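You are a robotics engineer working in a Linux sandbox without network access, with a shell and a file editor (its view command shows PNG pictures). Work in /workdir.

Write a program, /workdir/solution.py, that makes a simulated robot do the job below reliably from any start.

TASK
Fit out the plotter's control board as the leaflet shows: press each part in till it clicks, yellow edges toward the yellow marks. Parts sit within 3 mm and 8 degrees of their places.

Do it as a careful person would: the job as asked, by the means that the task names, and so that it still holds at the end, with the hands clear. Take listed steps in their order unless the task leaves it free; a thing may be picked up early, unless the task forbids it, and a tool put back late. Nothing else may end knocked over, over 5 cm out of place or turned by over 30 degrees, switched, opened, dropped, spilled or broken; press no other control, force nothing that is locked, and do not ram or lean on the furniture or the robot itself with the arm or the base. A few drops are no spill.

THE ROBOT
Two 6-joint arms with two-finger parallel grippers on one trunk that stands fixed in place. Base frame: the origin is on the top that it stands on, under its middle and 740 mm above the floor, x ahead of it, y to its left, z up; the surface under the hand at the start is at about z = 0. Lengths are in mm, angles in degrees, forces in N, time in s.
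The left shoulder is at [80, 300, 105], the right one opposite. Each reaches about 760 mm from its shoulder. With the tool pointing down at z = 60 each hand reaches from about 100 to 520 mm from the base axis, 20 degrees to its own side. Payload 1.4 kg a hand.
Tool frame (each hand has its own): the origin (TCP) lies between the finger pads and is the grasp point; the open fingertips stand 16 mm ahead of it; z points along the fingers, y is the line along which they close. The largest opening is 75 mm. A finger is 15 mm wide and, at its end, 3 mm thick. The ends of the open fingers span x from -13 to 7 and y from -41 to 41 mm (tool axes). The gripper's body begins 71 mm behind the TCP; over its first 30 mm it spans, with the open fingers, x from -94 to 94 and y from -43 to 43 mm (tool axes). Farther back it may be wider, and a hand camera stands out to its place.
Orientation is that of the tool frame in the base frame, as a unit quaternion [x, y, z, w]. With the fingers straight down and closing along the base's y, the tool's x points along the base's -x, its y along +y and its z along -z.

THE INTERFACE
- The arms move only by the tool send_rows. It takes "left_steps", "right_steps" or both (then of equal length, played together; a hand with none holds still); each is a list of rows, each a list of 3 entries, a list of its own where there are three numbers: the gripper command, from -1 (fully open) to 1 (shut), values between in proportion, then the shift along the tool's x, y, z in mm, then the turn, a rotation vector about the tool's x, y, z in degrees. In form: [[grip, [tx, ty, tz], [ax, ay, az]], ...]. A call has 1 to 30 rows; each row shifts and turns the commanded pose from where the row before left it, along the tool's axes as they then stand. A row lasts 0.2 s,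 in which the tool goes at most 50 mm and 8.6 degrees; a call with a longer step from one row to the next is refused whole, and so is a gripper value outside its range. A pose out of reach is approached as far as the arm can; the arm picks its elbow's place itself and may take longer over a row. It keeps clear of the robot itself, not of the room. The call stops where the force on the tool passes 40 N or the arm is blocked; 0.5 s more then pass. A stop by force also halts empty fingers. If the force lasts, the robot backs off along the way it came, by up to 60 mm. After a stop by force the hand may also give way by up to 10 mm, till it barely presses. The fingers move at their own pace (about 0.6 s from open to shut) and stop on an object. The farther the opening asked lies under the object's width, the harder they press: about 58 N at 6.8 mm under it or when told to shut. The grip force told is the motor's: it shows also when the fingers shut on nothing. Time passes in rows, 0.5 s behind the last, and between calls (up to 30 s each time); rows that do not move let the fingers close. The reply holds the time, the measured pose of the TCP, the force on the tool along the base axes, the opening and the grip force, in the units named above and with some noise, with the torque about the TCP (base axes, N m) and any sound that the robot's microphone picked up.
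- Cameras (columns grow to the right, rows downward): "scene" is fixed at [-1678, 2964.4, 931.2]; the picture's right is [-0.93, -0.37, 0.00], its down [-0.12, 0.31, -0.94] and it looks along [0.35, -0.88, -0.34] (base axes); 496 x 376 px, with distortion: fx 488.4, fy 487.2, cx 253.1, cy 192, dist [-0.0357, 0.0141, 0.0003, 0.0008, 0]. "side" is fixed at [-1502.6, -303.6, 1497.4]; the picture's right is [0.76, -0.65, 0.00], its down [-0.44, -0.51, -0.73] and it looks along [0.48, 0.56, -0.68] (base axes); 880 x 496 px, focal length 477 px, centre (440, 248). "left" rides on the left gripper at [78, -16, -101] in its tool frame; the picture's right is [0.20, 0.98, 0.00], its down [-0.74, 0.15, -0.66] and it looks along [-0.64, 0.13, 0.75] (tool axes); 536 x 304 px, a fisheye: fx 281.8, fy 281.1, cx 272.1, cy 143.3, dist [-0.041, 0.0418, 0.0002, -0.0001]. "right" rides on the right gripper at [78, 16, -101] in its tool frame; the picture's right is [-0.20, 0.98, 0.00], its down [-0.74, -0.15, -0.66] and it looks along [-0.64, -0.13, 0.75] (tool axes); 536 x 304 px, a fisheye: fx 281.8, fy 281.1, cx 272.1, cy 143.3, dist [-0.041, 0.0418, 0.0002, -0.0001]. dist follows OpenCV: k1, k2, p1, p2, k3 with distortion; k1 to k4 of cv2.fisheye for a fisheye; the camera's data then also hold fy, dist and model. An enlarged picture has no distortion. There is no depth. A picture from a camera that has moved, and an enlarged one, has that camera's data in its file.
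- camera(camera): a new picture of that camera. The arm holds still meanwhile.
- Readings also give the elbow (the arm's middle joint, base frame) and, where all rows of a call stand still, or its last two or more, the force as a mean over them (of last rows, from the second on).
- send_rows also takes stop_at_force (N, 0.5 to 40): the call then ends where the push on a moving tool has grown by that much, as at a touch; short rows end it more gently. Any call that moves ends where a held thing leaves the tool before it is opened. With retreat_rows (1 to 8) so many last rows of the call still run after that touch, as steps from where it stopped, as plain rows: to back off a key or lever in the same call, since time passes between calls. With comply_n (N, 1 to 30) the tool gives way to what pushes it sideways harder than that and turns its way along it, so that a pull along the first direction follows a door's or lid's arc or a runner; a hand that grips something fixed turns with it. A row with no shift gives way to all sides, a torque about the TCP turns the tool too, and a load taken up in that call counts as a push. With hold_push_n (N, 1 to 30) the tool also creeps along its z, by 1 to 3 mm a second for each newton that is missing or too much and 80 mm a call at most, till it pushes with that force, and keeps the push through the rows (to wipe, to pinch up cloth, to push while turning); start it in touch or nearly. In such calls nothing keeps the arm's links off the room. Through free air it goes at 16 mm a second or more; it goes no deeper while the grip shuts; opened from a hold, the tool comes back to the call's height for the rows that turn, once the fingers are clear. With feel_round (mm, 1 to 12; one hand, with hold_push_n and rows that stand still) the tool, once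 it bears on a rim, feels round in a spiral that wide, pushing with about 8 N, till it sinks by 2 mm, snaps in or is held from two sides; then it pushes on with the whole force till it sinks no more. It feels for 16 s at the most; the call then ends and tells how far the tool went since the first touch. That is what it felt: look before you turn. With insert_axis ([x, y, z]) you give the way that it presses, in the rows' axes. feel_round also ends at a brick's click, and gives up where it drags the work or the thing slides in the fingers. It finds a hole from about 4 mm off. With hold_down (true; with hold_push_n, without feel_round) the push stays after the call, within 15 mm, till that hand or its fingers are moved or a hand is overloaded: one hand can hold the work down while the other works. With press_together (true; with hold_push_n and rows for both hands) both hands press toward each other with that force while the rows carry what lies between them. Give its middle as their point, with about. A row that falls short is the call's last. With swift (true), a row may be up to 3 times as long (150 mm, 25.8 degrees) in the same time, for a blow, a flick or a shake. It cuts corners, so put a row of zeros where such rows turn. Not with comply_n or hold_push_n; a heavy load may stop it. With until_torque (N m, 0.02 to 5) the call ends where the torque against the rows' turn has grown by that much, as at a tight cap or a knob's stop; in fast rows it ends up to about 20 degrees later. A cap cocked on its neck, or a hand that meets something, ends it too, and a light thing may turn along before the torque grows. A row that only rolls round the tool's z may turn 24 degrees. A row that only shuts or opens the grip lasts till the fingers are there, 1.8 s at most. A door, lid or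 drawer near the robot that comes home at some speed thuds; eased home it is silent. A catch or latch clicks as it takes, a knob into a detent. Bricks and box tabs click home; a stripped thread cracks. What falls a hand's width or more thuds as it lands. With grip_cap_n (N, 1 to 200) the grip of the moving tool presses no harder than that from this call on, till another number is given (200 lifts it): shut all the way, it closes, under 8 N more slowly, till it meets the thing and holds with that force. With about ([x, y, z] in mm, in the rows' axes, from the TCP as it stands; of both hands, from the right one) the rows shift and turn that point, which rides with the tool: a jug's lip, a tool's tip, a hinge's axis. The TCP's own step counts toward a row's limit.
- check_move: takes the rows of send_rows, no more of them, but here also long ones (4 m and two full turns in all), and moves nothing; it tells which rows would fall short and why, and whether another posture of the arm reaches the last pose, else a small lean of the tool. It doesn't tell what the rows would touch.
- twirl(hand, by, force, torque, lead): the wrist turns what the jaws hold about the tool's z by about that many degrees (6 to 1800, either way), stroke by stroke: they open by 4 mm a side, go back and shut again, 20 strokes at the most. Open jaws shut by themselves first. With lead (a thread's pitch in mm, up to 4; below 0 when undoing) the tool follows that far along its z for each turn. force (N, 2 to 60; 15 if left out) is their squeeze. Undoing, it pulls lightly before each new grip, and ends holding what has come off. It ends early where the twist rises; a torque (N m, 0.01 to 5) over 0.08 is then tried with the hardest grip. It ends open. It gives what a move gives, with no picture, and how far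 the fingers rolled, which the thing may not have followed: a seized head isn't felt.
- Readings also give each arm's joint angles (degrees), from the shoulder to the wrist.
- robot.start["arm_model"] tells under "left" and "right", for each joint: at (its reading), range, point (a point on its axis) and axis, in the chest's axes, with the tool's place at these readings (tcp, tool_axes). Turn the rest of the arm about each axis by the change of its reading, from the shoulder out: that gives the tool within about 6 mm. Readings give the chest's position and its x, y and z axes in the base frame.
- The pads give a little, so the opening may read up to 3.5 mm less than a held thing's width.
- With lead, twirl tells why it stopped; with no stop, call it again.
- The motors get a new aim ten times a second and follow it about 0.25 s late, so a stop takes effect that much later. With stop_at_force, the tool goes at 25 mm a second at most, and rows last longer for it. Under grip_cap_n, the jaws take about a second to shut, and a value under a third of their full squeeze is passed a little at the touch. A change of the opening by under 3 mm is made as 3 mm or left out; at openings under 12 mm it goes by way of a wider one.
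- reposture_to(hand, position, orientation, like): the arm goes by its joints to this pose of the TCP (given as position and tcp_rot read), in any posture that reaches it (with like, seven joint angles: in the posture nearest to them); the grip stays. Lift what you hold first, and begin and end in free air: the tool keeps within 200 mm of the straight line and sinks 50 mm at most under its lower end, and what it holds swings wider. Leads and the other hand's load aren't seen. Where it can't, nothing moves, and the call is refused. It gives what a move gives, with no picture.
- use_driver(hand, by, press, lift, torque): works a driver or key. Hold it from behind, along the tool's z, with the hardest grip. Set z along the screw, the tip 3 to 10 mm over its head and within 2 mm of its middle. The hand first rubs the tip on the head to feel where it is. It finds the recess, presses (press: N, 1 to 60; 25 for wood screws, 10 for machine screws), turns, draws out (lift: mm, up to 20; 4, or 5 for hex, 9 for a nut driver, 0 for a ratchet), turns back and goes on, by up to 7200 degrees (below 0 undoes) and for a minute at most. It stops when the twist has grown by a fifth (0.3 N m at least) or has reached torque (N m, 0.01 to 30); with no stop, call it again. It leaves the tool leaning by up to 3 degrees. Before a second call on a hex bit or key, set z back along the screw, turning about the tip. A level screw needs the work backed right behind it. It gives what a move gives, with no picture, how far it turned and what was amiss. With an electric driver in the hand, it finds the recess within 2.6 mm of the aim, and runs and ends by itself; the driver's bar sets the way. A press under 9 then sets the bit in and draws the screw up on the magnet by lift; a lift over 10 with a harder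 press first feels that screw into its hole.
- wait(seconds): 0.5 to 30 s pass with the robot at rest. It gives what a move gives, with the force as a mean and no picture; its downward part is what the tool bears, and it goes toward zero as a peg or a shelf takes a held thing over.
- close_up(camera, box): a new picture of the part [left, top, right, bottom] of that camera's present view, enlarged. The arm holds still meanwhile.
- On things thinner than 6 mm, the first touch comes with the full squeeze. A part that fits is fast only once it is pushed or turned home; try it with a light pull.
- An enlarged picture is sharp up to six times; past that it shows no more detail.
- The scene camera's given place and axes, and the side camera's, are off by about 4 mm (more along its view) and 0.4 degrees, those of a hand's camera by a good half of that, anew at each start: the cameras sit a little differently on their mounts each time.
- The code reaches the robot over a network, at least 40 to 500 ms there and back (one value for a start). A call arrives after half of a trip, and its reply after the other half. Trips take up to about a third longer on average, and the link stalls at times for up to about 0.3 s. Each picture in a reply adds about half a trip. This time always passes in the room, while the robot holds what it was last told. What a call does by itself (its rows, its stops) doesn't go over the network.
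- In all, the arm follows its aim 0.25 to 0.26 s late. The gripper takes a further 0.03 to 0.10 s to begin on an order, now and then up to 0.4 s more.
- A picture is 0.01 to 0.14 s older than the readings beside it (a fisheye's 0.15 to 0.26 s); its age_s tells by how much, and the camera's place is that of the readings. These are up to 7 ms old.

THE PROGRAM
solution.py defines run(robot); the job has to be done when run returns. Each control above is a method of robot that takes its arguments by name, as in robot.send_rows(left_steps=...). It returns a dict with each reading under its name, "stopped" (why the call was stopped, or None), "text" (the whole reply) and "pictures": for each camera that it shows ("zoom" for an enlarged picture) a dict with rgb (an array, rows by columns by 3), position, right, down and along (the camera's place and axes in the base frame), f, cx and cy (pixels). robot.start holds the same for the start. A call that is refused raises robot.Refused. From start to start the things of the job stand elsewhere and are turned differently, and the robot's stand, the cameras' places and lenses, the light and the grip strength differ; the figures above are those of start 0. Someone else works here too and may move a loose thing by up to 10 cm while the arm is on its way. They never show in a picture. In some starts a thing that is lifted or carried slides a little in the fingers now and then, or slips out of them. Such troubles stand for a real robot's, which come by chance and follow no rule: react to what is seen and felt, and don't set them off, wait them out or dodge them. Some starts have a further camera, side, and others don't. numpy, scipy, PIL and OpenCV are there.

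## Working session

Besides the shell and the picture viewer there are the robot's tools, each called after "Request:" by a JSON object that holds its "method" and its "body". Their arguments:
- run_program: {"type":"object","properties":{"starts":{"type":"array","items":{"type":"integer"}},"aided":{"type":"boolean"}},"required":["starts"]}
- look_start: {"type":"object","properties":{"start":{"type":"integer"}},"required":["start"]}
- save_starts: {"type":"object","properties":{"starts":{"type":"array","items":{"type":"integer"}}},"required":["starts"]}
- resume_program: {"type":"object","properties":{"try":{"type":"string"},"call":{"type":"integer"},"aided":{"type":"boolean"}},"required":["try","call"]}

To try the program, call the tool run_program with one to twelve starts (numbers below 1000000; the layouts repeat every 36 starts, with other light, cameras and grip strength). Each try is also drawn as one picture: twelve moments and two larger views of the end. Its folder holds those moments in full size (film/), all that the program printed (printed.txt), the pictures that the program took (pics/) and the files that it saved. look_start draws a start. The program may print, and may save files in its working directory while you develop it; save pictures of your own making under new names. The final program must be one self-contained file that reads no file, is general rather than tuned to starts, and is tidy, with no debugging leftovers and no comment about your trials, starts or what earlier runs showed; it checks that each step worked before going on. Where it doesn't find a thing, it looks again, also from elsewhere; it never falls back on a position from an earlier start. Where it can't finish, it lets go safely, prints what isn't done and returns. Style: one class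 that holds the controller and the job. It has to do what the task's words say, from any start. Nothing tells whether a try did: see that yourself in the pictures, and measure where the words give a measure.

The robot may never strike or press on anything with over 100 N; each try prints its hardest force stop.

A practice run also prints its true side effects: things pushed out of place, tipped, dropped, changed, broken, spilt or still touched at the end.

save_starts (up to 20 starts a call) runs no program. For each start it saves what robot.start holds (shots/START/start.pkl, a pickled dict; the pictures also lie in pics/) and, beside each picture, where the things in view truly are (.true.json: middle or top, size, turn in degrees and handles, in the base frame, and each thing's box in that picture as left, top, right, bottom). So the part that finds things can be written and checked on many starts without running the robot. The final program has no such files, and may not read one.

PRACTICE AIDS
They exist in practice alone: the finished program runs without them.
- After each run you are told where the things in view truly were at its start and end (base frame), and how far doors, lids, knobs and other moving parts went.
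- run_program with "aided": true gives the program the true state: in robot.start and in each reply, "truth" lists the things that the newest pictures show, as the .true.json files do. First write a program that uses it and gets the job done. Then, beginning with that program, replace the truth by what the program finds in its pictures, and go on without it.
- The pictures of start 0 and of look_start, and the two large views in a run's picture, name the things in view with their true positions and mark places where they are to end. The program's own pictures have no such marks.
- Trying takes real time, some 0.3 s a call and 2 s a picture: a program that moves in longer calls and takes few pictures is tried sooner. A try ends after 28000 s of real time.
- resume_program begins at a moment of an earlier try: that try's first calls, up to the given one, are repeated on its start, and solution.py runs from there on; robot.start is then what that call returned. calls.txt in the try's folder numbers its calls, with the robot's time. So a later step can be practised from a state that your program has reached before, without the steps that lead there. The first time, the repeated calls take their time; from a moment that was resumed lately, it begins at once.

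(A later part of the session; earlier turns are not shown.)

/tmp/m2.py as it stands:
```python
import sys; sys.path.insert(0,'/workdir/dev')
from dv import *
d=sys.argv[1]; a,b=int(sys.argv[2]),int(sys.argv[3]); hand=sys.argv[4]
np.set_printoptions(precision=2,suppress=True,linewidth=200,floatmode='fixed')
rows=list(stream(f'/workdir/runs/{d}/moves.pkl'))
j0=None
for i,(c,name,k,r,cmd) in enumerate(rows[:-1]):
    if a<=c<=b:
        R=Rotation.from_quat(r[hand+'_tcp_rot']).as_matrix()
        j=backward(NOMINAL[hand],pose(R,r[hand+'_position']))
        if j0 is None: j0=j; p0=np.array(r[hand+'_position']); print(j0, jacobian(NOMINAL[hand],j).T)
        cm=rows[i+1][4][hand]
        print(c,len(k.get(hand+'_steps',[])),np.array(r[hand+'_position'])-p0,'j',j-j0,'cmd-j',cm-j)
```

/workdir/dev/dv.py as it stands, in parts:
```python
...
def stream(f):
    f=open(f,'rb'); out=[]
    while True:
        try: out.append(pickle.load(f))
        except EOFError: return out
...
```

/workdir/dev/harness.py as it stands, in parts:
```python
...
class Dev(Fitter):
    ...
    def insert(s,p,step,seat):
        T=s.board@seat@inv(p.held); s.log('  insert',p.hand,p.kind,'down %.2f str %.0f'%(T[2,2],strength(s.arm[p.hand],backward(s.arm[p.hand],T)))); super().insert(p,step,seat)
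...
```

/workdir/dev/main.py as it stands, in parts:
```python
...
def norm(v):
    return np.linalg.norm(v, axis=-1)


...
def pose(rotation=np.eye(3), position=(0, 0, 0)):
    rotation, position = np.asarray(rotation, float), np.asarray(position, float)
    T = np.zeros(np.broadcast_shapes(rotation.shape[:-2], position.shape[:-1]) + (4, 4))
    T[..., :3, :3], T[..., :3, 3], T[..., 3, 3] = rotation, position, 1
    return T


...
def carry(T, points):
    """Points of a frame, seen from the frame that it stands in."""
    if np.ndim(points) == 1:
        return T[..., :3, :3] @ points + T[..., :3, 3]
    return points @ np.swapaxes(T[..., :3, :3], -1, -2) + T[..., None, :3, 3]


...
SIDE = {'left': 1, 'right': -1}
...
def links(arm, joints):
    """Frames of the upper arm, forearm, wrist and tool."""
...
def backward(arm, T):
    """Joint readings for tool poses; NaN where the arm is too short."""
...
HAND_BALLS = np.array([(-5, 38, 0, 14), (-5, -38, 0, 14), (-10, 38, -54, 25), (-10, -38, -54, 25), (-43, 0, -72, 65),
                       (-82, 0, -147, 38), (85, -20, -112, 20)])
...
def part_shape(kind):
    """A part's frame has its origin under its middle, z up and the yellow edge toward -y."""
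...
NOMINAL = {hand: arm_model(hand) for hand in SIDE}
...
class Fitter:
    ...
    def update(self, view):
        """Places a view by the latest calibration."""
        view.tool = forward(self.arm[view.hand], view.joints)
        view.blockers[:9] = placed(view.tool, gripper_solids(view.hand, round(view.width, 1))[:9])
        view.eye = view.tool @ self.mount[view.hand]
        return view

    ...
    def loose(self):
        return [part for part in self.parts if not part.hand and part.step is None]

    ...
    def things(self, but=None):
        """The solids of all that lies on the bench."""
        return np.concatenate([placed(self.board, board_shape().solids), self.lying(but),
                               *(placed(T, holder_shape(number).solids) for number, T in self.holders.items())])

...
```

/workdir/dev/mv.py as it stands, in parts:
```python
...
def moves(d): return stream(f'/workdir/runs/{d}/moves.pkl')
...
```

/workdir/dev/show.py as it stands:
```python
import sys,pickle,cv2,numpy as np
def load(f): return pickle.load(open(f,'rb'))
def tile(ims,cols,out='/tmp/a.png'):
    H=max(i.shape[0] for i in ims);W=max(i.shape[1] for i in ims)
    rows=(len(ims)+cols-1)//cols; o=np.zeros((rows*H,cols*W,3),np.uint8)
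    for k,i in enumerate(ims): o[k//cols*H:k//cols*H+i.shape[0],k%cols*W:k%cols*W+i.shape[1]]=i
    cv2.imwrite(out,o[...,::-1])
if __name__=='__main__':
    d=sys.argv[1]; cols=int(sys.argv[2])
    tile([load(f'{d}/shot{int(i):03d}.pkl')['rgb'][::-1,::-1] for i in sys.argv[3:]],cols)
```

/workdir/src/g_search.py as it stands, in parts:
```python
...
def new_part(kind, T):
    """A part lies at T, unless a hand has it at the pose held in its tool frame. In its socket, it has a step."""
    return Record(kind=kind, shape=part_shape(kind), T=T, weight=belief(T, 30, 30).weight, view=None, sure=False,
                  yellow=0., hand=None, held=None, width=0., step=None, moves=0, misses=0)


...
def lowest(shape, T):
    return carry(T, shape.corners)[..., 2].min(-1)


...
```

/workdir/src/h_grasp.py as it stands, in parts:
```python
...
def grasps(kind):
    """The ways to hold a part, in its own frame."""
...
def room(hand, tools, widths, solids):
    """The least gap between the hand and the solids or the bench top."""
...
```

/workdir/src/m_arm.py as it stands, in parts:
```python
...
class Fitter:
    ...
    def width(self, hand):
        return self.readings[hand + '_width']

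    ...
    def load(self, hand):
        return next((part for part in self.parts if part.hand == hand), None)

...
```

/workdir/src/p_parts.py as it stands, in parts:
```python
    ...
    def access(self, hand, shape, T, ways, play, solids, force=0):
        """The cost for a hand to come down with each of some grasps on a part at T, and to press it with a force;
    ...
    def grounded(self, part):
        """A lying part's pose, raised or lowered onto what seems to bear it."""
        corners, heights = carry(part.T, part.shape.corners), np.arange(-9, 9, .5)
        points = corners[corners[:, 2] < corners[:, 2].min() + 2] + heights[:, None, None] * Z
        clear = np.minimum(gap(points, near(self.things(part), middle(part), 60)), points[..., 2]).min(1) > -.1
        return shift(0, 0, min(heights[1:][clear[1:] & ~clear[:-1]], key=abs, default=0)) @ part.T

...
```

```bash
cd /workdir; cat > /tmp/ctx.sh <<'E'
#!/bin/bash
# ctx.sh DIR c0 c1
awk -v a=$2 -v b=$3 '{c=substr($2,2)+0; if (c>=a && c<=b) print}' /workdir/runs/$1/log.txt | cut -c1-${4:-190}
E
chmod +x /tmp/ctx.sh; /tmp/ctx.sh 040_start16 180 215; echo; /tmp/ctx.sh 040_start13 250 290;  /tmp/ctx.sh 040_start13 465 478; /tmp/ctx.sh 040_start13 812 820; echo;  /tmp/ctx.sh 040_start12 880 892
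```

```text
[285 c182 v40]     track fit 0.81 col 0.27 yel 10 sh 0.40 n538 [ 0.8 -1.6  2.9 -0.3 -0.4 -0. ]
[288 c185 v41]     track fit 0.77 col 0.44 yel 27 sh 0.66 n551 [-1.1  0.6 -0.2 -0.5  0.1 -0.2]
[290 c187 v42]     track fit 0.78 col 0.54 yel 26 sh 0.57 n535 [-0.2 -0.1 -0.3 -0.2  0.1 -0. ]
[302 c196 v42]     clasp w 11.2/12.1 now 11.2 ov 9.7 err [-2.2  1.4  0.7] sag [ 0.   0.   0.   0.  -0.2  0. ]
[310 c202 v43]     inspect fit 0.85 col 0.23 yel 3 sh 0.91 n465 [-0.6  0.  -0.6 -0.  -0.1 -0.2] y2.5
[310 c202 v43] STEP 3 stepper cpu 25 real 366
[310 c202 v43]   insert left stepper down -0.97 str 35
[310 c203 v43]   >> heard: thud | stopped in row 8 (left hand): the held thing left the tool
[314 c203 v43]   SETBACK Setback('the arm was stopped on its way') ['deliver', 'insert', 'travel', 'follow']
[315 c204 v43] STEP 3 stepper cpu 25 real 371
[315 c204 v43]   insert left stepper down -0.97 str 35
[318 c205 v43]   SETBACK Setback('the part has left the fingers') ['deliver', 'insert', 'check_hold']
[318 c205 v43] search (array([284.2,  16.4,  72.2]),)
[323 c207 v44] overlook left [227. 263. 301.]
[333 c210 v45] overlook left [271.  66. 375.]
[344 c213 v46] overlook right [430. -49. 343.]

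[621 c252 v49]     clasp w 10.8/12.1 now 10.8 ov 10.7 err [ 1.2  0.7 -0.4] sag [ 0.   0.3 -0.   0.   0.  -0.1]
[629 c258 v50]     inspect fit 0.86 col 0.51 yel 60 sh 0.92 n412 [-0.6 -0.1 -0.1  0.2  0.4  0.1] y2.5
[629 c258 v50] STEP 3 stepper cpu 34 real 530
[629 c258 v50]   insert right stepper down -0.86 str 27
[633 c260 v51]     inspect fit 0.87 col 0.60 yel 63 sh 0.92 n406 [-0.2  0.   0.  -0.  -0.6 -0.1] y2.5
[639 c262 v51]     watch 2 d 271 el 0.41 own el 0.48 cos 0.41
[639 c263 v51]   >> right hand out of reach, approached as far as the arm can: row 2 (row 2: the arm would meet the other arm; short by 7.0 mm and 0.0 degrees)
[640 c263 v51]   SETBACK Setback('the arm was stopped on its way') ['deliver', 'insert', 'glide', 'follow']
[641 c264 v51] STEP 3 stepper cpu 35 real 539
[641 c264 v51]   insert right stepper down -0.87 str 27
[647 c268 v52]     inspect fit 0.87 col 0.60 yel 63 sh 0.91 n406 [-0.1 -0.   0.1 -0.  -0.2 -0. ] y2.5
[652 c270 v52]     watch 2 d 270 el 0.45 own el 0.48 cos 0.41
[652 c271 v52]   >> right hand out of reach, approached as far as the arm can: row 1 (row 1: the arm would meet the other arm; short by 5.0 mm and 0.0 degrees)
[653 c271 v52]   SETBACK Setback('the arm was stopped on its way') ['deliver', 'insert', 'glide', 'follow']
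[654 c272 v52] STEP 3 stepper cpu 35 real 551
[654 c272 v52]   insert right stepper down -0.87 str 27
[661 c276 v53]     inspect fit 0.87 col 0.61 yel 62 sh 0.91 n406 [ 0.1  0.  -0.1 -0.   0.   0. ] y2.5
[666 c278 v53]     watch 2 d 269 el 0.33 own el 0.48 cos 0.32
[668 c281 v55]     fit b 0.85 0.82 p 0.84 rel [-2.1 -1.8 19. ] [0.  0.5 1. ] held [ 0.   0.1 -0.2] F [0.8, 3.3, 0.0]
[672 c284 v55]   >> right hand out of reach, approached as far as the arm can: row 1 (row 1: the arm would meet the other arm; short by 10.0 mm and 2.0 degrees)
[673 c284 v55]     land 1 astray 0.76 -0.3,1.6 -1.1,1.5
[673 c286 v57]     fit b 0.84 0.82 p 0.83 rel [-0.2 -0.9  7.3] [-0.3 -0.1 -0.2] held [ 0.2 -0.  -0.2] F [-0.7, 0.3, 1.6]
[673 c287 v57]   >> right hand out of reach, approached as far as the arm can: row 3 (row 3: the arm would meet the other arm; short by 3.0 mm and 0.0 degrees)
[676 c287 v57]   SETBACK Setback('the arm was stopped on its way') ['deliver', 'insert', 'land', 'follow']
[678 c289 v57] STEP 3 stepper cpu 38 real 577
[678 c289 v57]   hand_over right w 20.5 cost 47 angle 139 [  9.  -3. 108.  45.  31.  98.]
[959 c468 v96]     inspect fit 0.87 col 0.47 yel 60 sh 0.87 n405 [ 0.5 -0.1 -0.8  0.1  0.   0.1] y2.5
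[959 c468 v96] STEP 4 stepper cpu 62 real 831
[959 c468 v96]   insert right stepper down -0.97 str 35
[967 c471 v97]     inspect fit 0.89 col 0.54 yel 63 sh 0.87 n403 [ 0.   0.  -0.1 -0.  -0.2 -0.1] y2.5
[974 c473 v97]     watch 2 d 270 el 0.33 own el 0.69 cos 0.15
[975 c476 v99]     fit b 0.83 0.81 p 0.79 rel [-0.9  1.  22.2] [1.1 0.3 0.4] held [ 0.1  0.1 -0.3] F [1.3, 0.5, 0.8]
[975 c477 v99]   >> right hand out of reach, approached as far as the arm can: row 3 (row 3: the arm would meet the other arm; short by 4.0 mm and 0.0 degrees)
[978 c477 v99]   SETBACK Setback('the arm was stopped on its way') ['deliver', 'insert', 'glide', 'follow']
[979 c478 v99] STEP 4 stepper cpu 63 real 850
[979 c478 v99]   insert right stepper down -0.97 str 35
[1428 c812 v167]   confirm 8 True fit 0.82 col 0.82 yel 73 sh 0.94 n319 d[-5  0  0] tilt 0 yaw -90.0
[1428 c812 v167] STEP 9 motor plug cpu 97 real 1364
[1428 c812 v167]   take left motor plug [ 103 -168    7] up[-0.  1.  0.] low -0.2 y2.5 | d[-7 -1  0] tilt 90 yaw 118.0 w 22.2 cost 73 down -0.97
[1439 c818 v168]     track fit 0.79 col 0.74 yel 37 sh 1.00 n280 [ 2.1  0.2 -0.7  0.4  1.6 -0.4]
[1439 c819 v168]   check: left hand would fall short: row 5 (row 5: the arm would meet the robot's body; short by 8.0 mm and 0.0 degrees; no clear posture reaches the last pose
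[1439 c819 v168]   SETBACK Setback('the arm was stopped on its way') ['fetch', 'take', 'glide', 'follow']
[1439 c819 v168] STEP 9 motor plug cpu 99 real 1373
[1439 c819 v168]   take right motor plug [ 105 -168    6] up[-0.  1. -0.] low -0.9 y2.5 | d[-5 -1 -1] tilt 90 yaw 118.0 w 22.2 cost 76 down -0.97

[1202 c880 v156]   confirm 8 True fit 0.88 col 0.82 yel 69 sh 0.93 n297 d[8 1 0] tilt 0 yaw -90.0
[1202 c880 v156] STEP 9 motor plug cpu 66 real 1279
[1202 c880 v156]   take left motor plug [ 131 -210    6] up[0. 1. 0.] low -0.5 y2.5 | d[ 6  0 -1] tilt 90 yaw 77.0 w 24.0 cost 110 down -0.71
[1216 c886 v157]     track fit 0.78 col 0.93 yel 0 sh 0.91 n182 [-0.1  1.9  0.7 -0.8  0.7 -0.1]
[1216 c887 v157]   check: left hand would fall short: row 1, 2, 3, 4 (row 1: the arm would meet the robot's body; short by 4.0 mm and 0.0 degrees; no clear posture reaches the 
[1216 c887 v157]   SETBACK Setback('the arm was stopped on its way') ['fetch', 'take', 'glide', 'follow']
[1216 c887 v157] STEP 9 motor plug cpu 67 real 1293
[1216 c887 v157]   take left motor plug [ 130 -209    7] up[-0.  1.  0.] low 0.0 y2.5 | d[5 1 0] tilt 90 yaw 77.0 w 24.0 cost 131 down -0.86
[1220 c890 v158]     track fit 0.80 col 0.89 yel 0 sh 1.00 n202 [ 0.1  0.4  0.3  1.1 -0.2 -0.1]
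[1220 c891 v158]   check: left hand would fall short: row 2, 3, 4 (row 2: the arm would meet the robot's body; short by 7.0 mm and 0.0 degrees; no clear posture reaches the las
[1220 c891 v158]   SETBACK Setback('the arm was stopped on its way') ['fetch', 'take', 'glide', 'follow']
[1220 c891 v158] STEP 9 motor plug cpu 68 real 1298
[1220 c891 v158]   take left motor plug [ 130 -208    7] up[0. 1. 0.] low 0.4 y2.5 | d[5 2 0] tilt 90 yaw 77.0 w 24.0 cost 140 down -0.71
```

```bash
cd /workdir; grep -h " land " runs/040_start*/log.txt | awk '{print $5}' | sort -n | uniq -c | tr '\n' ' '; echo; grep -h -B1 -A1 "heard: snap" runs/040_start*/log.txt | grep -A1 snap | grep bear | awk '{print $8}' | sort | uniq -c; grep "motor plug" runs/040_start9/log.txt | tail -8 | cut -c1-200
```

```text
     25 1      15 2      16 3      14 4       8 5       5 6       3 7       5 8       7 9       5 10       1 11       2 12       1 14       3 16 
      2 -14.]
      1 -19.5]
      1 -19.9]
      1 -20.2]
      1 -20.4]
     63 -22.]
      1 -25.4]
      1 -28.]
[1072 c760 v161]   shove motor plug [ 296 -356   10] up[-0.  1.  0.] low 3.0 y2.5 | d[-6 -2 -2] tilt 90 yaw 147.0
[1082 c763 v161]   SETBACK Setback('the motor plug is out of reach') ['fetch', 'shove']
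[1082 c763 v161] STEP 9 motor plug cpu 95 real 1126
[1082 c763 v161]   shove motor plug [ 296 -356   10] up[-0.  1.  0.] low 3.0 y2.5 | d[-6 -2 -2] tilt 90 yaw 147.0
[1088 c765 v161]   SETBACK Setback('the motor plug is out of reach') ['fetch', 'shove']
[1088 c765 v161] STEP 9 motor plug cpu 100 real 1134
[1088 c765 v161]   shove motor plug [ 296 -356   10] up[-0.  1.  0.] low 3.0 y2.5 | d[-6 -2 -2] tilt 90 yaw 147.0
[1094 c767 v161]   SETBACK Setback('the motor plug is out of reach') ['fetch', 'shove']
```

```bash
cd /workdir; grep -n "motor plug \[ 29" runs/038_start9/log.txt | head -4 | cut -c1-170; cat dev/full.py | head -30; cat dev/tp.py
```

```text
6:[70 c44 v19] examine [ 296. -354.   12.] ['motor plug'] best 0.82 motor plug [ 298 -355   11] up[ 0.9  0.4 -0.3] low -4.7 y1.0 | d[-4  0 -1] tilt 90 yaw 147.0
23:[139 c78 v37]   study ok motor plug [ 296 -356   10] up[-0.  1.  0.] low 3.0 y2.5 | d[-6 -1 -2] tilt 90 yaw 147.0
303:[1222 c925 v247]   take right motor plug [ 296 -356   10] up[-0.  1.  0.] low 3.0 y2.5 | d[-6 -1 -2] tilt 90 yaw 147.0 w 24.0 cost 79 down -1.00
import sys; sys.path.insert(0,'/workdir/dev')
from dv import *
ims=[]; d=None
for i in sys.argv[3:]:
    if ':' in i: d,i=i.split(':'); fits=stream(f'/workdir/runs/{d}/fits.pkl')
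    i=int(i); v=load(f'/workdir/runs/{d}/view{i:03d}.pkl'); it=[(SH(k),T) for n,k,T,_ in fits if n==i and np.isfinite(T).all()]
    v.rgb=(255*(v.rgb/255)**float(os.environ.get('G',.7))).astype('u1')
    ims.append(draw(v,[] if os.environ.get('RAW') else it[-1:],float(sys.argv[2]),f'{d[-2:]}:{i}',.7))
    if it and os.environ.get('REL'): print(i,(inv(it[-1][1])@v.tool)[:3].T.ravel())
tile(ims,int(sys.argv[1]))
from dv import *
up=lambda T:T[2,:3]
from harness import NAMES
def state(n):
    st=load(glob.glob(f'/workdir/runs/03[23]_start{n}/start.pkl')[0] if glob.glob(f'/workdir/runs/03[23]_start{n}/start.pkl') else sorted(glob.glob(f'/workdir/runs/02[4-9]_start{n}/start.pkl'))[-1])
    f=Fitter(Record(start=st)); vars(f).update(load(f'/workdir/dev/states/{n}.pkl'))
    for p in f.parts: vars(p).update({**vars(new_part(p.kind,p.T)),**vars(p),'shape':part_shape(p.kind)})
    return f
if __name__=='__main__':
  print({k:len(grasps(k).cost) for k in KINDS})
  for n in map(int,sys.argv[1:]):
    f=state(n); out=[]; t=time.time(); f.parts_=list(f.parts)
    for step,(kind,x,y) in enumerate(STEPS):
        goals=f.board@seats_of(kind,x,y); ch=[p for p in f.loose() if p.kind==kind]
        if not ch: out.append(f'{kind[:4]}:none'); continue
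        rel=f.relays(ch[0],goals); (c,h,w),p=min(((f.pickup(p,goals,rel),p) for p in ch),key=lambda a:a[0][0])
        out.append(f'{kind[:4]}:{c:.0f}'+(str(middle(p).round().astype(int).tolist())+'%.1f'%p.T[2,2] if c>80 else '')); p.T=goals[0]; p.step=step
    print(n,' '.join(out),'%.0fs'%(time.time()-t),flush=True)
```

```bash
cd /workdir; python3 dev/full.py 2 0.9 038_start9:19 37; sed -n 303,312p runs/038_start9/log.txt | cut -c1-170
```

```text
[1222 c925 v247]   take right motor plug [ 296 -356   10] up[-0.  1.  0.] low 3.0 y2.5 | d[-6 -1 -2] tilt 90 yaw 147.0 w 24.0 cost 79 down -1.00
[1226 c928 v248]     track fit 0.84 col 0.71 yel 0 sh 1.00 n188 [ 0.2  0.3  0.8 -1.4 -0.1  0.1]
[1228 c930 v249]     track fit 0.78 col 0.68 yel -0 sh 1.00 n282 [ 0.   1.3  0.  -0.3 -0.2  0.1]
[1236 c937 v249]     clasp w 22.8/24.0 now 22.8 ov 5.7 err [ 0.6 -0.1 -0.3] sag [0.  0.  0.  0.  0.  0.1]
[1238 c939 v250]     inspect fit 0.76 col 0.87 yel 0 sh 0.90 n122 [-2.  -0.  -0.5  0.   1.9  0.2] y2.5
[1238 c939 v250] STEP 9 motor plug cpu 142 real 1346
[1238 c939 v250]   hand_over right w 22.2 cost 39 angle 135 [  35.    8.  135.  -61.   38. -109.]
[1248 c943 v251]     inspect fit 0.72 col 0.62 yel 0 sh 0.90 n126 [ 0.3  0.  -0.5  0.1  0.6  0.1] y2.5
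[1252 c946 v252]     track fit 0.73 col 0.83 yel 26 sh 0.56 n290 [-1.5 -2.   2.  -0.9 -0.8 -0.3]
[1253 c948 v253]     track fit 0.64 col 0.69 yel 20 sh 0.52 n283 [-0.5  0.9 -0.2 -0.2  0.  -0.2]
```

View /tmp/a.png

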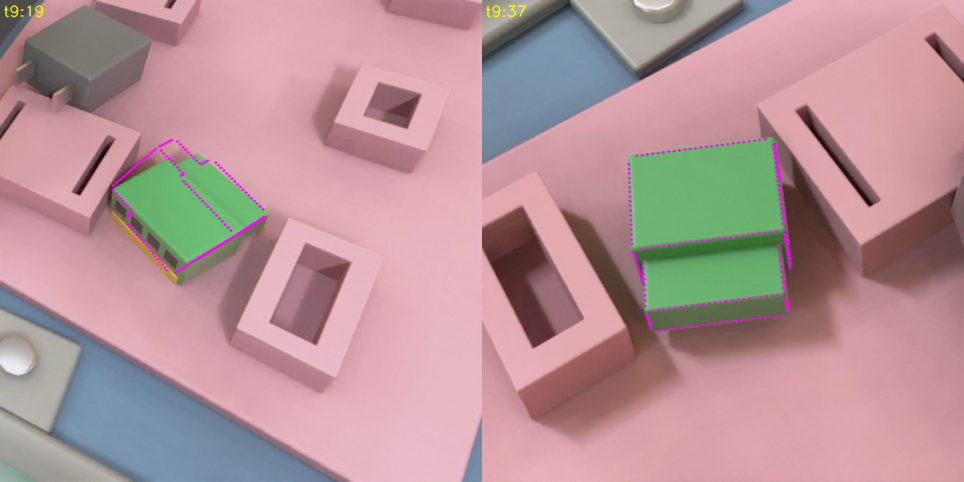

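```bash
cd /workdir/dev; cat >> tp.py <<'E'
def at(d,c):
    f=Fitter(Record(start=load(f'/workdir/runs/{d}/start.pkl'))); vars(f).update(load(f'/workdir/runs/{d}/state{c:04d}.pkl'))
    for p in f.parts: vars(p).update({**vars(new_part(p.kind,p.T)),**vars(p),'shape':part_shape(p.kind)})
    return f
E
cat > /tmp/t1.py <<'E'
import sys; sys.path.insert(0,'/workdir/dev')
from tp import *
f=at('040_start9',760)
p=[p for p in f.loose() if p.kind=='motor plug'][0]
ways=grasps(p.kind); solids=f.things(p); T=f.grounded(p); print(T[2,3]-p.T[2,3], lowest(p.shape,T))
for h in SIDE:
    c=f.access(h,p.shape,T,ways,5,solids); k=np.nonzero(np.isfinite(c))[0]; print(h,len(k),c[k].round(),ways.width[k],ways.cost[k].round())
    tools=T@ways.tool; k=np.nonzero((tools[:,2,2]<-.6)&(abs(tools[:,2,1])<.5))[0]
    r5=room(h,tools[k],ways.width[k]+5,solids); r0=room(h,tools[k],ways.width[k]-1.5,solids)
    o=np.argsort(-np.minimum(r5,r0))[:8]; print(r5[o].round(1),r0[o].round(1),ways.width[k][o],ways.overlap[k][o].round(1))
print({k:v[:3,3] for k,v in f.holders.items()})
E
python3 /tmp/t1.py
```

```text
-3.0 -0.020505926533838092
left 0 [] [] []
[ 0.2 -0.2 -0.6 -0.8 -0.9 -0.9 -1.  -1. ] [ 0.3 -0.1  0.2 -0.7 -0.8 -0.9 -0.8 -0.8] [23.8 23.8 23.8 23.8 23.8 23.8 23.8 23.8] [2.7 2.7 2.7 3.7 3.7 3.7 4.2 3.7]
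right 0 [] [] []
[ 0.2 -0.2 -0.6 -0.8 -0.9 -0.9 -1.  -1. ] [ 0.3 -0.1  0.2 -0.7 -0.8 -0.9 -0.8 -0.8] [23.8 23.8 23.8 23.8 23.8 23.8 23.8 23.8] [2.7 2.7 2.7 3.7 3.7 3.7 4.2 3.7]
{0: array([307. , 100.7,   1.6]), 1: array([ 292.1, -408.1,    2.5])}
```

```bash
cd /workdir/dev; cat > /tmp/t2.py <<'E'
import sys; sys.path.insert(0,'/workdir/dev')
from dv import *
np.set_printoptions(precision=0,suppress=True,linewidth=200)
def balls(h,j):
    upper,fore,wrist,tool=links(NOMINAL[h],j); s=SIDE[h]
    hb=HAND_BALLS*(1,s,1,1)
    P=np.r_[carry(tool,hb[:,:3]),carry(wrist,np.array([(0,0,0),(37,0,0),(74,0,0.)])),carry(fore,np.array([(x,0,60.) for x in (40,110,180)])),carry(upper,np.array([(0,0,z) for z in (140,210,264.)]))]
    R=np.r_[hb[:,3],[45]*3,[42]*6]
    return P,R
names='f1 f2 k1 k2 body motor cam w0 w1 w2 a0 a1 a2 u0 u1 u2'.split()
okmin=[]
for d in sorted(glob.glob('/workdir/runs/0[34][0678]_start*')):
    if not os.path.exists(d+'/moves.pkl'): continue
    for c,name,k,r,cmd in stream(d+'/moves.pkl'):
        if name!='send_rows': continue
        J={h:backward(NOMINAL[h],pose(Rotation.from_quat(r[h+'_tcp_rot']).as_matrix(),r[h+'_position'])) for h in SIDE}
        (P,R),(Q,S)=(balls(h,J[h]) for h in SIDE)
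        D=norm(P[:,None]-Q)-R[:,None]-S; D[:4,:4]=999
        i,j=np.unravel_index(np.nan_to_num(D,nan=999).argmin(),D.shape)
        if 'other arm' in r['text']: print(d[-11:],c,names[i],names[j],'%.0f'%D[i,j],'F',np.array(r['left_force']),np.array(r['right_force']))
        else: okmin.append((round(D[i,j]),names[i],names[j]))
from collections import defaultdict
m=defaultdict(list)
for v,a,b in okmin: m[tuple(sorted((a,b)))].append(v)
print({k:(min(v),len(v)) for k,v in m.items() if min(v)<40})
E
python3 /tmp/t2.py
```

```text
/038_start6 945 body body 14 F [-2. -1. -0.] [0. 0. 2.]
/038_start6 963 body body 16 F [-1.  1. -0.] [-3. -6.  2.]
/038_start6 982 body body 14 F [-0.  0. -1.] [-2. -5. -0.]
/038_start6 1005 body body 14 F [-1. -0. -1.] [0. 1. 3.]
/038_start9 1068 f2 body 21 F [ 2. -4.  1.] [0. 3. 0.]
/038_start9 1071 f2 body 18 F [-0. -5.  0.] [2. 3. 0.]
040_start13 263 body body 8 F [-0. -1.  1.] [-0. -0.  1.]
040_start13 271 body body 2 F [-1.  1.  1.] [-0.  1.  1.]
040_start13 284 body body 17 F [0. 1. 1.] [-1.  0.  2.]
040_start13 287 body body 18 F [1. 1. 1.] [-0.  1.  3.]
040_start13 477 body body 10 F [-1. -0. -0.] [0. 0. 1.]
{('cam', 'u0'): (37, 574), ('body', 'u0'): (24, 597), ('k2', 'u0'): (39, 226), ('motor', 'u0'): (17, 226), ('cam', 'k2'): (6, 71), ('body', 'motor'): (32, 1029), ('body', 'body'): (-14, 779), ('body', 'f1'): (-37, 3275), ('body', 'f2'): (-21, 2282), ('cam', 'f1'): (16, 28), ('body', 'k2'): (30, 85), ('motor', 'u1'): (-2, 96), ('cam', 'k1'): (13, 6), ('body', 'cam'): (-13, 482), ('cam', 'f2'): (12, 20)}
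```

```bash
cd /workdir; /tmp/ctx.sh 040_start4 52 66;  /tmp/ctx.sh 040_start4 420 443; /tmp/ctx.sh 040_start4 858 915;  /tmp/ctx.sh 040_start4 990 1005; echo; /tmp/ctx.sh 040_start9 222 236; echo; /tmp/ctx.sh 040_start13 30 58; /tmp/ctx.sh 040_start13 425 443
```

```text
[74 c57 v10]   confirm 0 True fit 0.70 col 0.81 yel 46 sh 1.00 n356 d[-6  2  0] tilt 0 yaw -90.0
[74 c57 v10] STEP 1 display cpu 6 real 79
[74 c57 v10]   take left display [165 200   9] up[0. 0. 1.] low 0.3 y2.5 | d[-6  3  1] tilt 0 yaw -78.0 w 36.3 cost 15 down -1.00
[82 c60 v11]     track fit 0.87 col 0.82 yel 145 sh 1.00 n413 [ 0.3 -1.4 -0.7 -0.1 -0.   0.1]
[84 c62 v12]     track fit 0.83 col 0.62 yel 152 sh 1.00 n409 [-0.1 -0.2 -0.3  0.  -0.   0. ]
[89 c66 v12]     clasp w 36.8/36.3 now 46.6 ov 5.7 err [0.1 0.2 0.4] sag [0. 0. 0. 0. 0. 0.]
[89 c66 v12]   SETBACK Setback('the fingers did not shut on the part') ['fetch', 'take', 'clasp']
[89 c66 v12] search (array([165.4, 198.5,   7.8]),)
[588 c422 v96]     inspect fit 0.87 col 0.56 yel 0 sh 0.87 n98 [-0.1  0.   0.   0.1  0.2  0. ] y1.0
[594 c425 v97]     track fit 0.84 col 0.72 yel 0 sh 0.45 n90 [ 1.1  0.5  2.4 -0.2 -0.1  0. ]
[596 c427 v98]     track fit 0.83 col 0.17 yel 0 sh 0.90 n135 [ 0.7 -2.4 -1.  -0.2 -0.4 -0.3]
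[597 c429 v99]     track fit 0.83 col 0.07 yel 0 sh 0.59 n124 [ 0.5  0.1  0.  -0.  -0.1 -0.1]
[610 c441 v99]     clasp w 0.0/5.5 now 16.0 ov 6.2 err [ 1.2 -1.1 -0.9] sag [ 0.  -0.   0.  -0.   0.3  0. ]
[616 c443 v99]   SETBACK Setback('the fingers did not shut on the part') ['deliver', 'pass_on', 'hand_over', 'clasp']
[616 c443 v99] STEP 5 fuse cpu 58 real 616
[616 c443 v99]   hand_over left w 5.5 cost 72 angle 89 [ 21.  -3. 121.  46.  34.  77.]
[1138 c861 v175]   confirm 9 True fit 0.80 col 0.79 yel 68 sh 1.00 n260 d[-6  2  0] tilt 0 yaw -90.0
[1138 c861 v175] STEP 10 power plug cpu 94 real 1141
[1138 c861 v175]   take right power plug [488 111   9] up[ 1.  0. -0.] low 2.3 y2.2 | d[-7  1  3] tilt 90 yaw 151.0 w 24.0 cost 87 down -0.72
[1148 c865 v176]     track fit 0.56 col 0.04 yel -42 sh 0.27 n96 [0. 0. 0. 0. 0. 0.]
[1148 c865 v176]   SETBACK Setback('the part is not where it was') ['fetch', 'take', 'track']
[1148 c865 v176] search (array([487.7, 111.5,   9.1]),)
[1154 c867 v177] overlook right [307. -66. 305.]
[1157 c869 v178] examine [491. 114.  12.] ['power plug'] best 1.23 power plug [490 109   5] up[ 1. -0. -0.] low -1.2 y1.0 | d[-5 -1 -1] tilt 90 yaw 151.0
[1164 c871 v179]   study ok power plug [490 113   4] up[ 1. -0. -0.] low -2.6 y2.3 | d[-5  3 -2] tilt 90 yaw 151.0
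[1164 c871 v179] searched; missing {} holders [0, 1]
[1164 c871 v179] STEP 10 power plug cpu 100 real 1164
[1164 c871 v179]   take right power plug [490 113   4] up[ 1. -0. -0.] low -2.6 y2.3 | d[-5  3 -2] tilt 90 yaw 151.0 w 24.0 cost 93 down -0.70
[1172 c874 v180]     track fit 0.90 col 0.90 yel -0 sh 0.46 n88 [-3.7 -1.1 -0.6  0.3 -0.3 -0.2]
[1174 c876 v181]     track fit 0.84 col 0.90 yel 0 sh 1.00 n160 [-0.1 -0.1 -1.5 -0.6  0.4  0.2]
[1182 c883 v181]     clasp w 22.7/24.0 now 22.7 ov 8.9 err [-0.2  0.9  1. ] sag [ 0.  -0.3  0.   0.   0.   0. ]
[1184 c885 v182]     inspect fit 0.83 col 0.80 yel 0 sh 0.95 n117 [-1.4 -0.  -1.6 -0.2  0.4  0.1] y2.5
[1184 c885 v182] STEP 10 power plug cpu 101 real 1180
[1184 c885 v182]   hand_over right w 13.4 cost 36 angle 100 [  71.   -5.  122.   30.  124. -112.]
[1191 c888 v183]     inspect fit 0.85 col 0.78 yel 0 sh 0.95 n123 [ 0.1  0.  -0.2 -0.   0.3  0. ] y2.5
[1196 c891 v184]     track fit 0.97 col 0.51 yel 0 sh 0.17 n23 [ 0.  0.  0. -0. -0.  0.]
[1201 c893 v184]   SETBACK Setback('the part is not where it was') ['deliver', 'pass_on', 'hand_over', 'track']
[1201 c893 v184] STEP 10 power plug cpu 103 real 1199
[1201 c893 v184]   hand_over right w 13.4 cost 32 angle 100 [  71.  -14.  111.   52.  101. -103.]
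[1204 c896 v185]     inspect fit 0.85 col 0.78 yel 0 sh 0.95 n123 [ 0.1  0.  -0.1  0.1  0.1 -0.1] y2.5
[1209 c899 v186]     track fit 0.80 col 0.64 yel 0 sh 0.12 n17 [ 0.  0.  0.  0. -0. -0.]
[1213 c901 v186]   SETBACK Setback('the part is not where it was') ['deliver', 'pass_on', 'hand_over', 'track']
[1213 c901 v186] STEP 10 power plug cpu 105 real 1214
[1213 c901 v186]   hand_over right w 13.4 cost 113 angle 134 [ 12.  -6. 121.  47.  42. 101.]
[1224 c905 v187]     inspect fit 0.85 col 0.76 yel 0 sh 0.95 n118 [-0.  -0.   0.1  0.1 -0.3 -0. ] y2.5
[1230 c908 v188]     track fit 0.78 col 0.83 yel 1 sh 0.93 n191 [-1.1  1.4 -1.8 -0.3 -0.  -0.3]
[1232 c910 v189]     track fit 0.84 col 0.82 yel 3 sh 0.89 n191 [ 0.5 -0.2 -0.1 -0.2  0.  -0.5]
[1234 c912 v190]     track fit 0.83 col 0.80 yel 2 sh 0.88 n187 [ 0.3 -0.3 -0.2 -0.2  0.1 -0.3]
[1329 c991 v202]   confirm 10 True fit 0.87 col 0.86 yel 31 sh 0.88 n207 d[-6  2  0] tilt 0 yaw -89.0
[1329 c991 v202] STEP 11 knob cpu 113 real 1363
[1329 c991 v202]   take left knob [447 240  15] up[-0.1 -0.9 -0.5] low 0.8 y1.0 | d[-8  6  6] tilt 0 yaw -16.0 w 19.0 cost 92 down -0.96
[1342 c996 v203]     track fit 0.78 col 0.93 yel 0 sh 1.00 n147 [ 0.  0.  0. -0. -0.  0.]
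[1342 c996 v203]   SETBACK Setback('the part is not where it was') ['fetch', 'take', 'track']
[1342 c996 v203] search (array([447.4, 239.6,  14.7]),)
[1348 c998 v204] overlook left [388. 335. 375.]
[1351 c1000 v205] examine [452. 237.  12.] ['knob'] best 1.13 knob [449 235   9] up[ 0. -0.  1.] low 0.6 y0.0 | d[-6  1  0] tilt 0 yaw -16.0
[1355 c1002 v206]   study ok knob [449 236   9] up[ 0. -0.  1.] low -0.0 y1.0 | d[-6  2  0] tilt 0 yaw -16.0
[1355 c1002 v206] searched; missing {} holders [0, 1]
[1355 c1002 v206] STEP 11 knob cpu 119 real 1383
[1355 c1002 v206]   take left knob [449 236   9] up[ 0. -0.  1.] low -0.0 y1.0 | d[-6  2  0] tilt 0 yaw -16.0 w 19.0 cost 14 down -0.96
[1366 c1005 v207]     track fit 0.78 col 0.92 yel 0 sh 1.00 n147 [-0.4 -0.3 -0.3  0.2 -0.3 -0. ]

[307 c225 v48]     track fit 0.88 col 0.61 yel 40 sh 0.81 n336 [ 0.1 -2.  -0.2 -0.5 -0.5 -0.4]
[309 c227 v49]     track fit 0.84 col 0.40 yel 50 sh 1.00 n414 [ 1.3 -0.3 -0.5 -0.2  0.   0.1]
[317 c234 v49]   >> stopped in row 1 (left hand): the held thing left the tool
[321 c236 v49]     clasp w 0.0/18.9 now 28.9 ov 9.8 err [-6.   0.4 -1.7] sag [0. 0. 0. 0. 0. 0.]
[321 c236 v49]   SETBACK Setback('the fingers did not shut on the part') ['fetch', 'take', 'clasp']

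[174 c30 v1]       wait [(74.9, np.float64(223.1), 0.2), (27.0, np.float64(33.5), -1.0)]
[204 c31 v1]       wait [(74.9, np.float64(223.1), -0.5), (27.0, np.float64(33.5), -0.2)]
[235 c32 v1]       wait [(74.9, np.float64(223.1), 0.0), (27.0, np.float64(33.5), 0.6)]
[266 c33 v1]       wait [(74.9, np.float64(223.1), -1.0), (27.0, np.float64(33.5), 0.6)]
[296 c34 v1]       wait [(74.9, np.float64(223.1), -0.7), (27.0, np.float64(33.5), 0.5)]
[300 c37 v1] STEP 0 controller cpu 2 real 186
[300 c38 v2]   SETBACK Setback('the part is not where it was') ['ease', 'sight_jam']
[300 c38 v2] search (array([324.9, -38.1,  21.9]),)
[308 c41 v3] overlook left [ 87. 152. 310.]
[311 c43 v4] examine [311. -60.  12.] ['motor plug'] best 1.09 motor plug [312 -61   7] up[-0.1  1.  -0. ] low -0.5 y1.0 | d[-6 -2  0] tilt 90 yaw -8.0
[316 c45 v5]   study ok motor plug [315 -60   6] up[ 0.  1. -0.] low -1.0 y2.5 | d[-3 -1 -1] tilt 90 yaw -8.0
[316 c45 v5] searched; missing {} holders [0, 1]
[316 c45 v5] STEP 0 controller cpu 6 real 207
[316 c45 v5]   take left controller [148 473  11] up[ 0. -0.  1.] low 1.6 y2.5 | d[-4  4  2] tilt 0 yaw 110.0 w 11.9 cost 16 down -1.00
[325 c48 v6]     track fit 0.68 col 0.78 yel 86 sh 1.00 n442 [ 0.2 -0.1  0.3 -1.   0.3  0.2]
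[327 c50 v7]     track fit 0.12 col -0.99 yel -31 sh 0.53 n275 [ 0.  0.  0. -0. -0.  0.]
[327 c50 v7]   SETBACK Setback('the part is not where it was') ['fetch', 'take', 'track']
[331 c51 v7] search (array([147.7, 472.6,  11.1]),)
[335 c53 v8] overlook left [156. 542. 350.]
[337 c55 v9] examine [188. 555.  12.] ['controller'] best 1.24 controller [185 563  10] up[ 0. -0.  1.] low 1.1 y1.0 | d[-4  5  1] tilt 0 yaw 113.0
[342 c57 v10]   study ok controller [185 561  10] up[0. 0. 1.] low 1.0 y2.5 | d[-4  3  1] tilt 0 yaw 113.0
[342 c57 v10] searched; missing {} holders [0, 1]
[342 c57 v10] STEP 0 controller cpu 13 real 237
[342 c57 v10]   take left controller [185 561  10] up[0. 0. 1.] low 1.0 y2.5 | d[-4  3  1] tilt 0 yaw 113.0 w 11.9 cost 16 down -1.00
[905 c427 v90]     track fit 0.86 col 0.48 yel 61 sh 0.83 n553 [-0.6 -0.  -0.4 -0.  -0.   0.1]
[906 c429 v91]     track fit 0.78 col 0.36 yel 58 sh 0.92 n536 [-0.8 -1.3  1.9  0.  -0.1 -0.1]
[920 c441 v91]     clasp w 0.0/12.1 now 22.0 ov 8.7 err [ 1.9  2.1 -0.5] sag [ 0.4  0.   0.   0.1  0.1 -0.2]
[926 c443 v91]   SETBACK Setback('the fingers did not shut on the part') ['deliver', 'pass_on', 'hand_over', 'clasp']
[926 c443 v91] STEP 4 stepper cpu 60 real 794
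[926 c443 v91]   hand_over left w 12.1 cost 8 angle 180 [ 28. -12. 140. -40.  30.  76.]
```

```bash
cd /workdir; REL=1 python3 dev/full.py 3 0.7 040_start4:98 99 040_start13:90 91 040_start9:49 040_start4:184; grep -n "force" runs/040_start13/log.txt | cut -c1-200; python3 /tmp/m2.py 040_start9 226 234 left | cut -c1-150
```

```text
98 [ -0.86  -0.    -0.51   0.     1.    -0.01   0.51  -0.01  -0.86 -21.18  -2.42  56.95]
99 [ -0.87   0.    -0.5    0.     1.    -0.     0.5   -0.    -0.87 -12.91  -0.14  40.5 ]
90 [ -0.01  -0.97  -0.25  -1.     0.01   0.01  -0.     0.25  -0.97  -3.8  -11.27  59.65]
91 [-0.01 -0.97 -0.25 -1.    0.01  0.01 -0.01  0.25 -0.97 -5.34 -9.41 41.21]
49 [-0.7  -0.71  0.    0.   -0.    1.   -0.71  0.7   0.   29.77 -4.8  15.36]
184 [ -0.91  -0.04  -0.4    0.01  -1.     0.08  -0.4    0.07   0.91  36.26  -3.11 -56.38]
8:[103 c28 v1]   >> stopped (right hand): the force on the tool passed its limit at 40 N (the readings are from after the stop)
[ 36.54  31.23  88.91  35.70  48.36 -44.06] [[-6.13 -0.91 -4.07 -3.07  2.12 -0.76]
 [-5.51  0.67  3.02  2.28  1.73  0.05]
 [ 0.00 -7.72 -5.33 -1.11 -1.50  0.12]]
226 5 [0.00 0.00 0.00] j [0.00 0.00 0.00 0.00 0.00 0.00] cmd-j [-0.03  0.41  0.87 -0.64 -0.33 -0.26]
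228 5 [-1.10 -3.30 -8.20] j [ 0.12  0.51  1.65 -2.93 -0.90  0.21] cmd-j [-0.08  0.71  1.47 -1.00  0.48 -0.11]
229 2 [-1.30 -2.50 -8.80] j [-0.15  0.06  2.91 -4.41 -1.49  0.55] cmd-j [ 0.03  1.42  1.33 -0.23  1.70 -0.45]
230 2 [-1.10 -2.80 -9.00] j [-0.03  0.45  2.09 -3.45 -1.19  0.37] cmd-j [ 0.20  1.75  0.43  0.00  2.61 -0.75]
231 2 [-1.00 -2.60 -9.70] j [-0.02  0.46  2.20 -3.58 -1.08  0.35] cmd-j [ 0.24  2.06  1.00 -0.26  3.42 -1.04]
232 2 [ -1.10  -2.60 -10.10] j [-0.00  0.58  2.04 -3.35 -1.07  0.20] cmd-j [ 0.32  2.36  1.73 -0.55  4.22 -1.25]
233 2 [ -1.10  -2.80 -10.70] j [ 0.02  0.56  2.26 -3.71 -1.05  0.28] cmd-j [ 0.30  2.57  2.23 -0.49  5.09 -1.33]
234 1 [  6.40  -0.30 -16.50] j [-0.29  1.10  2.41 -4.86  0.44 -0.14] cmd-j [0.00 0.00 0.00 0.00 0.00 0.00]
```

View /tmp/a.png

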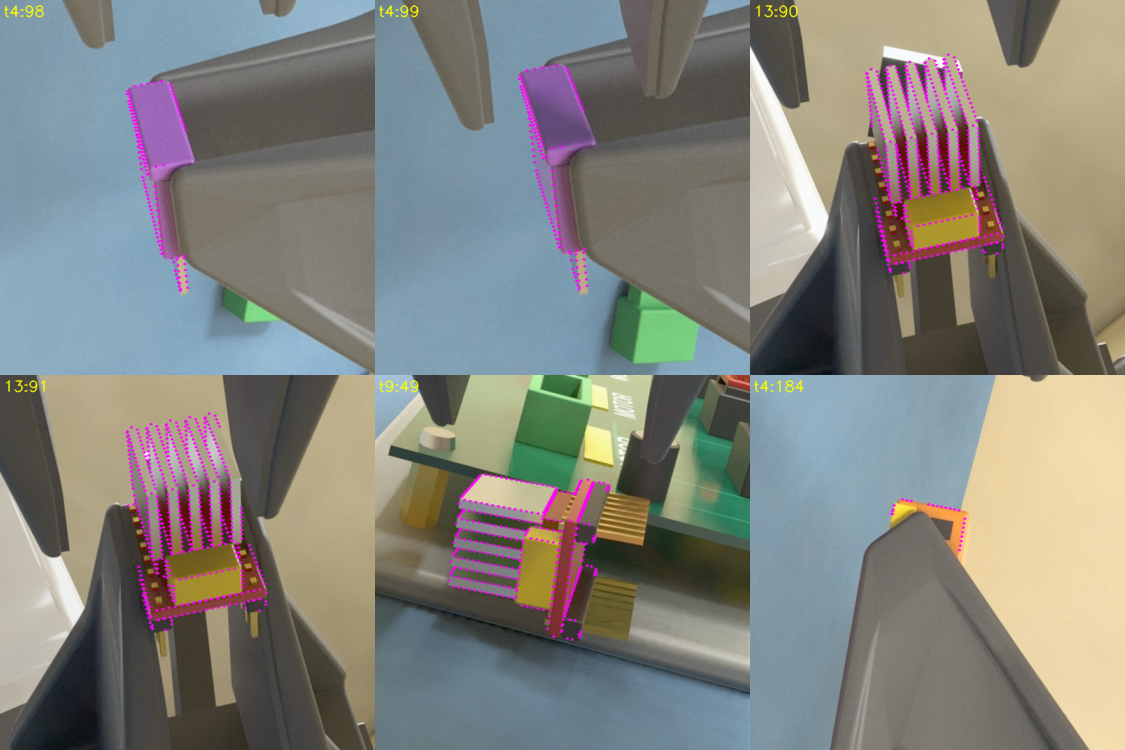

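```bash
cd /workdir; cat /tmp/g1.py | head -12; python3 /tmp/g1.py 040_start13 424 441 | cut -c1-160; python3 /tmp/g1.py 040_start4 424 441 | cut -c1-160
```

```text
import sys; sys.path.insert(0,'/workdir/dev')
from dv import *
d=sys.argv[1]; a,b=int(sys.argv[2]),int(sys.argv[3])
for c,name,k,r,cmd in stream(f'/workdir/runs/{d}/moves.pkl'):
    if a<=c<=b: print(c,'%.1f'%r['time'],[x[0] for x in k if 'steps' in x],r['left_position'],r['left_width'],r['right_position'],r['right_width'],r['right_gripper_force'])
426 904.8 ['r'] [249.1, -34.7, 253.0] 14.4 [240.1, -88.5, 241.1] 22.3 0.0
428 906.5 ['r'] [249.0, -34.7, 253.0] 14.4 [244.8, -71.2, 243.2] 22.3 0.0
430 908.4 ['r'] [253.1, -31.2, 253.7] 14.4 [248.9, -64.4, 243.2] 22.3 0.1
431 909.5 ['r'] [252.5, -29.6, 256.8] 14.4 [248.1, -63.1, 247.6] 22.3 0.1
432 910.6 ['r'] [252.4, -29.5, 256.9] 14.4 [247.9, -63.4, 248.1] 22.3 0.0
433 911.7 ['r'] [251.7, -29.7, 257.4] 14.4 [247.0, -63.5, 249.2] 22.3 0.1
434 912.8 ['r'] [251.5, -29.6, 257.6] 14.4 [246.9, -63.2, 249.5] 22.3 0.1
435 913.9 ['r'] [251.5, -29.4, 257.8] 14.4 [247.3, -63.0, 248.5] 22.3 0.1
436 915.0 ['r'] [251.0, -28.7, 258.2] 14.4 [247.7, -63.8, 252.1] 0.0 39.2
437 916.2 ['r'] [251.5, -29.7, 257.6] 14.4 [248.9, -66.0, 251.0] 0.0 38.9
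438 917.3 ['r'] [251.4, -29.8, 257.5] 14.4 [248.2, -65.2, 250.6] 0.0 39.1
439 918.4 ['r'] [252.3, -29.9, 258.0] 14.4 [246.6, -64.2, 248.1] 22.0 0.0
441 920.3 ['r'] [247.2, -32.7, 258.0] 14.4 [233.1, -106.4, 242.3] 22.0 0.0
424 593.9 ['r'] [343.4, -47.8, 212.0] 17.8 [250.1, -49.6, 262.2] 15.1 0.0
426 595.6 ['r'] [343.4, -47.8, 212.0] 17.8 [280.4, -50.3, 248.2] 15.1 0.1
428 597.1 ['r'] [343.4, -47.9, 212.1] 17.8 [296.2, -52.4, 237.9] 15.1 0.1
430 598.8 ['r'] [346.9, -47.2, 210.6] 17.8 [304.8, -51.3, 234.0] 15.3 0.6
431 599.8 ['r'] [349.1, -46.8, 207.9] 17.8 [306.9, -51.2, 231.1] 15.3 0.1
432 600.8 ['r'] [349.2, -46.8, 207.8] 17.8 [307.3, -50.7, 231.2] 15.1 0.0
433 601.9 ['r'] [349.0, -46.8, 208.1] 17.8 [305.5, -50.2, 231.8] 15.1 0.1
434 602.9 ['r'] [349.1, -46.8, 208.0] 17.8 [306.8, -50.8, 231.3] 15.3 0.6
435 603.9 ['r'] [349.0, -46.9, 208.1] 17.8 [306.6, -51.3, 231.2] 15.3 0.3
436 605.0 ['r'] [348.5, -47.1, 208.8] 17.8 [306.0, -50.9, 230.9] 0.0 39.3
437 606.1 ['r'] [347.7, -47.0, 210.4] 17.8 [303.8, -50.1, 234.5] 0.0 39.4
438 607.2 ['r'] [347.7, -47.0, 210.5] 17.8 [304.7, -50.3, 233.4] 0.0 39.0
439 608.2 ['r'] [347.6, -47.1, 210.5] 17.8 [304.9, -50.3, 233.0] 16.0 0.1
441 610.0 ['r'] [347.6, -47.1, 210.5] 17.8 [266.9, -49.5, 253.2] 16.0 0.1
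```

```bash
cd /workdir; /tmp/ctx.sh 040_start13 0 37; python3 /tmp/g1.py 040_start13 22 36 | cut -c1-160
```

```text
[7 c4 v-1] STEP 0 controller cpu 0 real 5
[11 c6 v0]   jam motor plug [107.9  53.4] 111 out 11.1 fit 0.90 col 0.66 yel 95 sh 1.00 n251 d[-5  1  1] tilt 2 yaw 21.0
[11 c6 v0]     stroke [ 1. -0.] brace -34.5 back -10.0 ('right', np.float64(9.5))
[33 c23 v1]     bear [ -0.  -0. -12.] [-0.7  0.1 -1.9] [1.5, 1.3, 11.1]
[41 c25 v1]       wait [(74.9, np.float64(223.6), 0.4), (19.1, np.float64(31.9), 12.6)]
[72 c26 v1]       wait [(74.9, np.float64(223.3), 0.5), (21.2, np.float64(31.9), 12.8)]
[103 c27 v1]       wait [(74.9, np.float64(223.2), 0.2), (23.8, np.float64(32.0), 12.1)]
[103 c28 v1]   >> stopped (right hand): the force on the tool passed its limit at 40 N (the readings are from after the stop)
[112 c28 v1]       wait [(74.9, np.float64(223.2), -0.4), (27.4, np.float64(34.1), 0.3)]
[143 c29 v1]       wait [(74.9, np.float64(223.2), -0.5), (27.4, np.float64(33.5), 0.7)]
[174 c30 v1]       wait [(74.9, np.float64(223.1), 0.2), (27.0, np.float64(33.5), -1.0)]
[204 c31 v1]       wait [(74.9, np.float64(223.1), -0.5), (27.0, np.float64(33.5), -0.2)]
[235 c32 v1]       wait [(74.9, np.float64(223.1), 0.0), (27.0, np.float64(33.5), 0.6)]
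[266 c33 v1]       wait [(74.9, np.float64(223.1), -1.0), (27.0, np.float64(33.5), 0.6)]
[296 c34 v1]       wait [(74.9, np.float64(223.1), -0.7), (27.0, np.float64(33.5), 0.5)]
[300 c37 v1] STEP 0 controller cpu 2 real 186
22 31.4 ['r'] [180.2, 445.5, 225.2] 74.9 [331.6, -1.1, 35.6] 9.4 0.1
23 32.9 ['r'] [180.2, 445.5, 225.1] 74.9 [330.9, -1.0, 33.7] 9.4 0.1
24 38.6 ['r'] [180.2, 445.5, 225.0] 74.9 [331.0, -3.4, 34.2] 19.1 0.0
25 41.3 [] [180.2, 445.5, 225.0] 74.9 [331.0, -3.5, 34.2] 19.1 0.1
26 71.9 [] [179.9, 445.6, 224.7] 74.9 [331.5, -5.0, 34.2] 21.2 0.0
27 102.6 [] [179.9, 445.7, 224.6] 74.9 [332.1, -6.3, 34.3] 23.8 0.0
28 112.1 [] [179.6, 445.9, 224.6] 74.9 [330.2, -10.1, 36.2] 27.4 0.1
29 142.8 [] [179.6, 445.9, 224.6] 74.9 [330.6, -9.1, 35.7] 27.4 0.1
30 173.5 [] [179.6, 446.0, 224.5] 74.9 [330.6, -9.0, 35.7] 27.0 0.0
31 204.2 [] [179.6, 446.0, 224.5] 74.9 [330.6, -8.9, 35.7] 27.0 0.0
32 234.8 [] [179.6, 446.0, 224.5] 74.9 [330.6, -8.9, 35.7] 27.0 0.1
33 265.5 [] [179.6, 446.0, 224.5] 74.9 [330.6, -8.9, 35.7] 27.0 0.0
34 296.2 [] [179.6, 446.0, 224.5] 74.9 [330.6, -8.9, 35.7] 27.0 0.1
35 297.1 [] [179.6, 446.0, 224.5] 74.9 [330.7, -9.3, 35.7] 27.4 0.0
36 298.2 ['r'] [179.6, 446.0, 224.5] 74.9 [330.8, -9.4, 35.7] 21.2 0.0
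```

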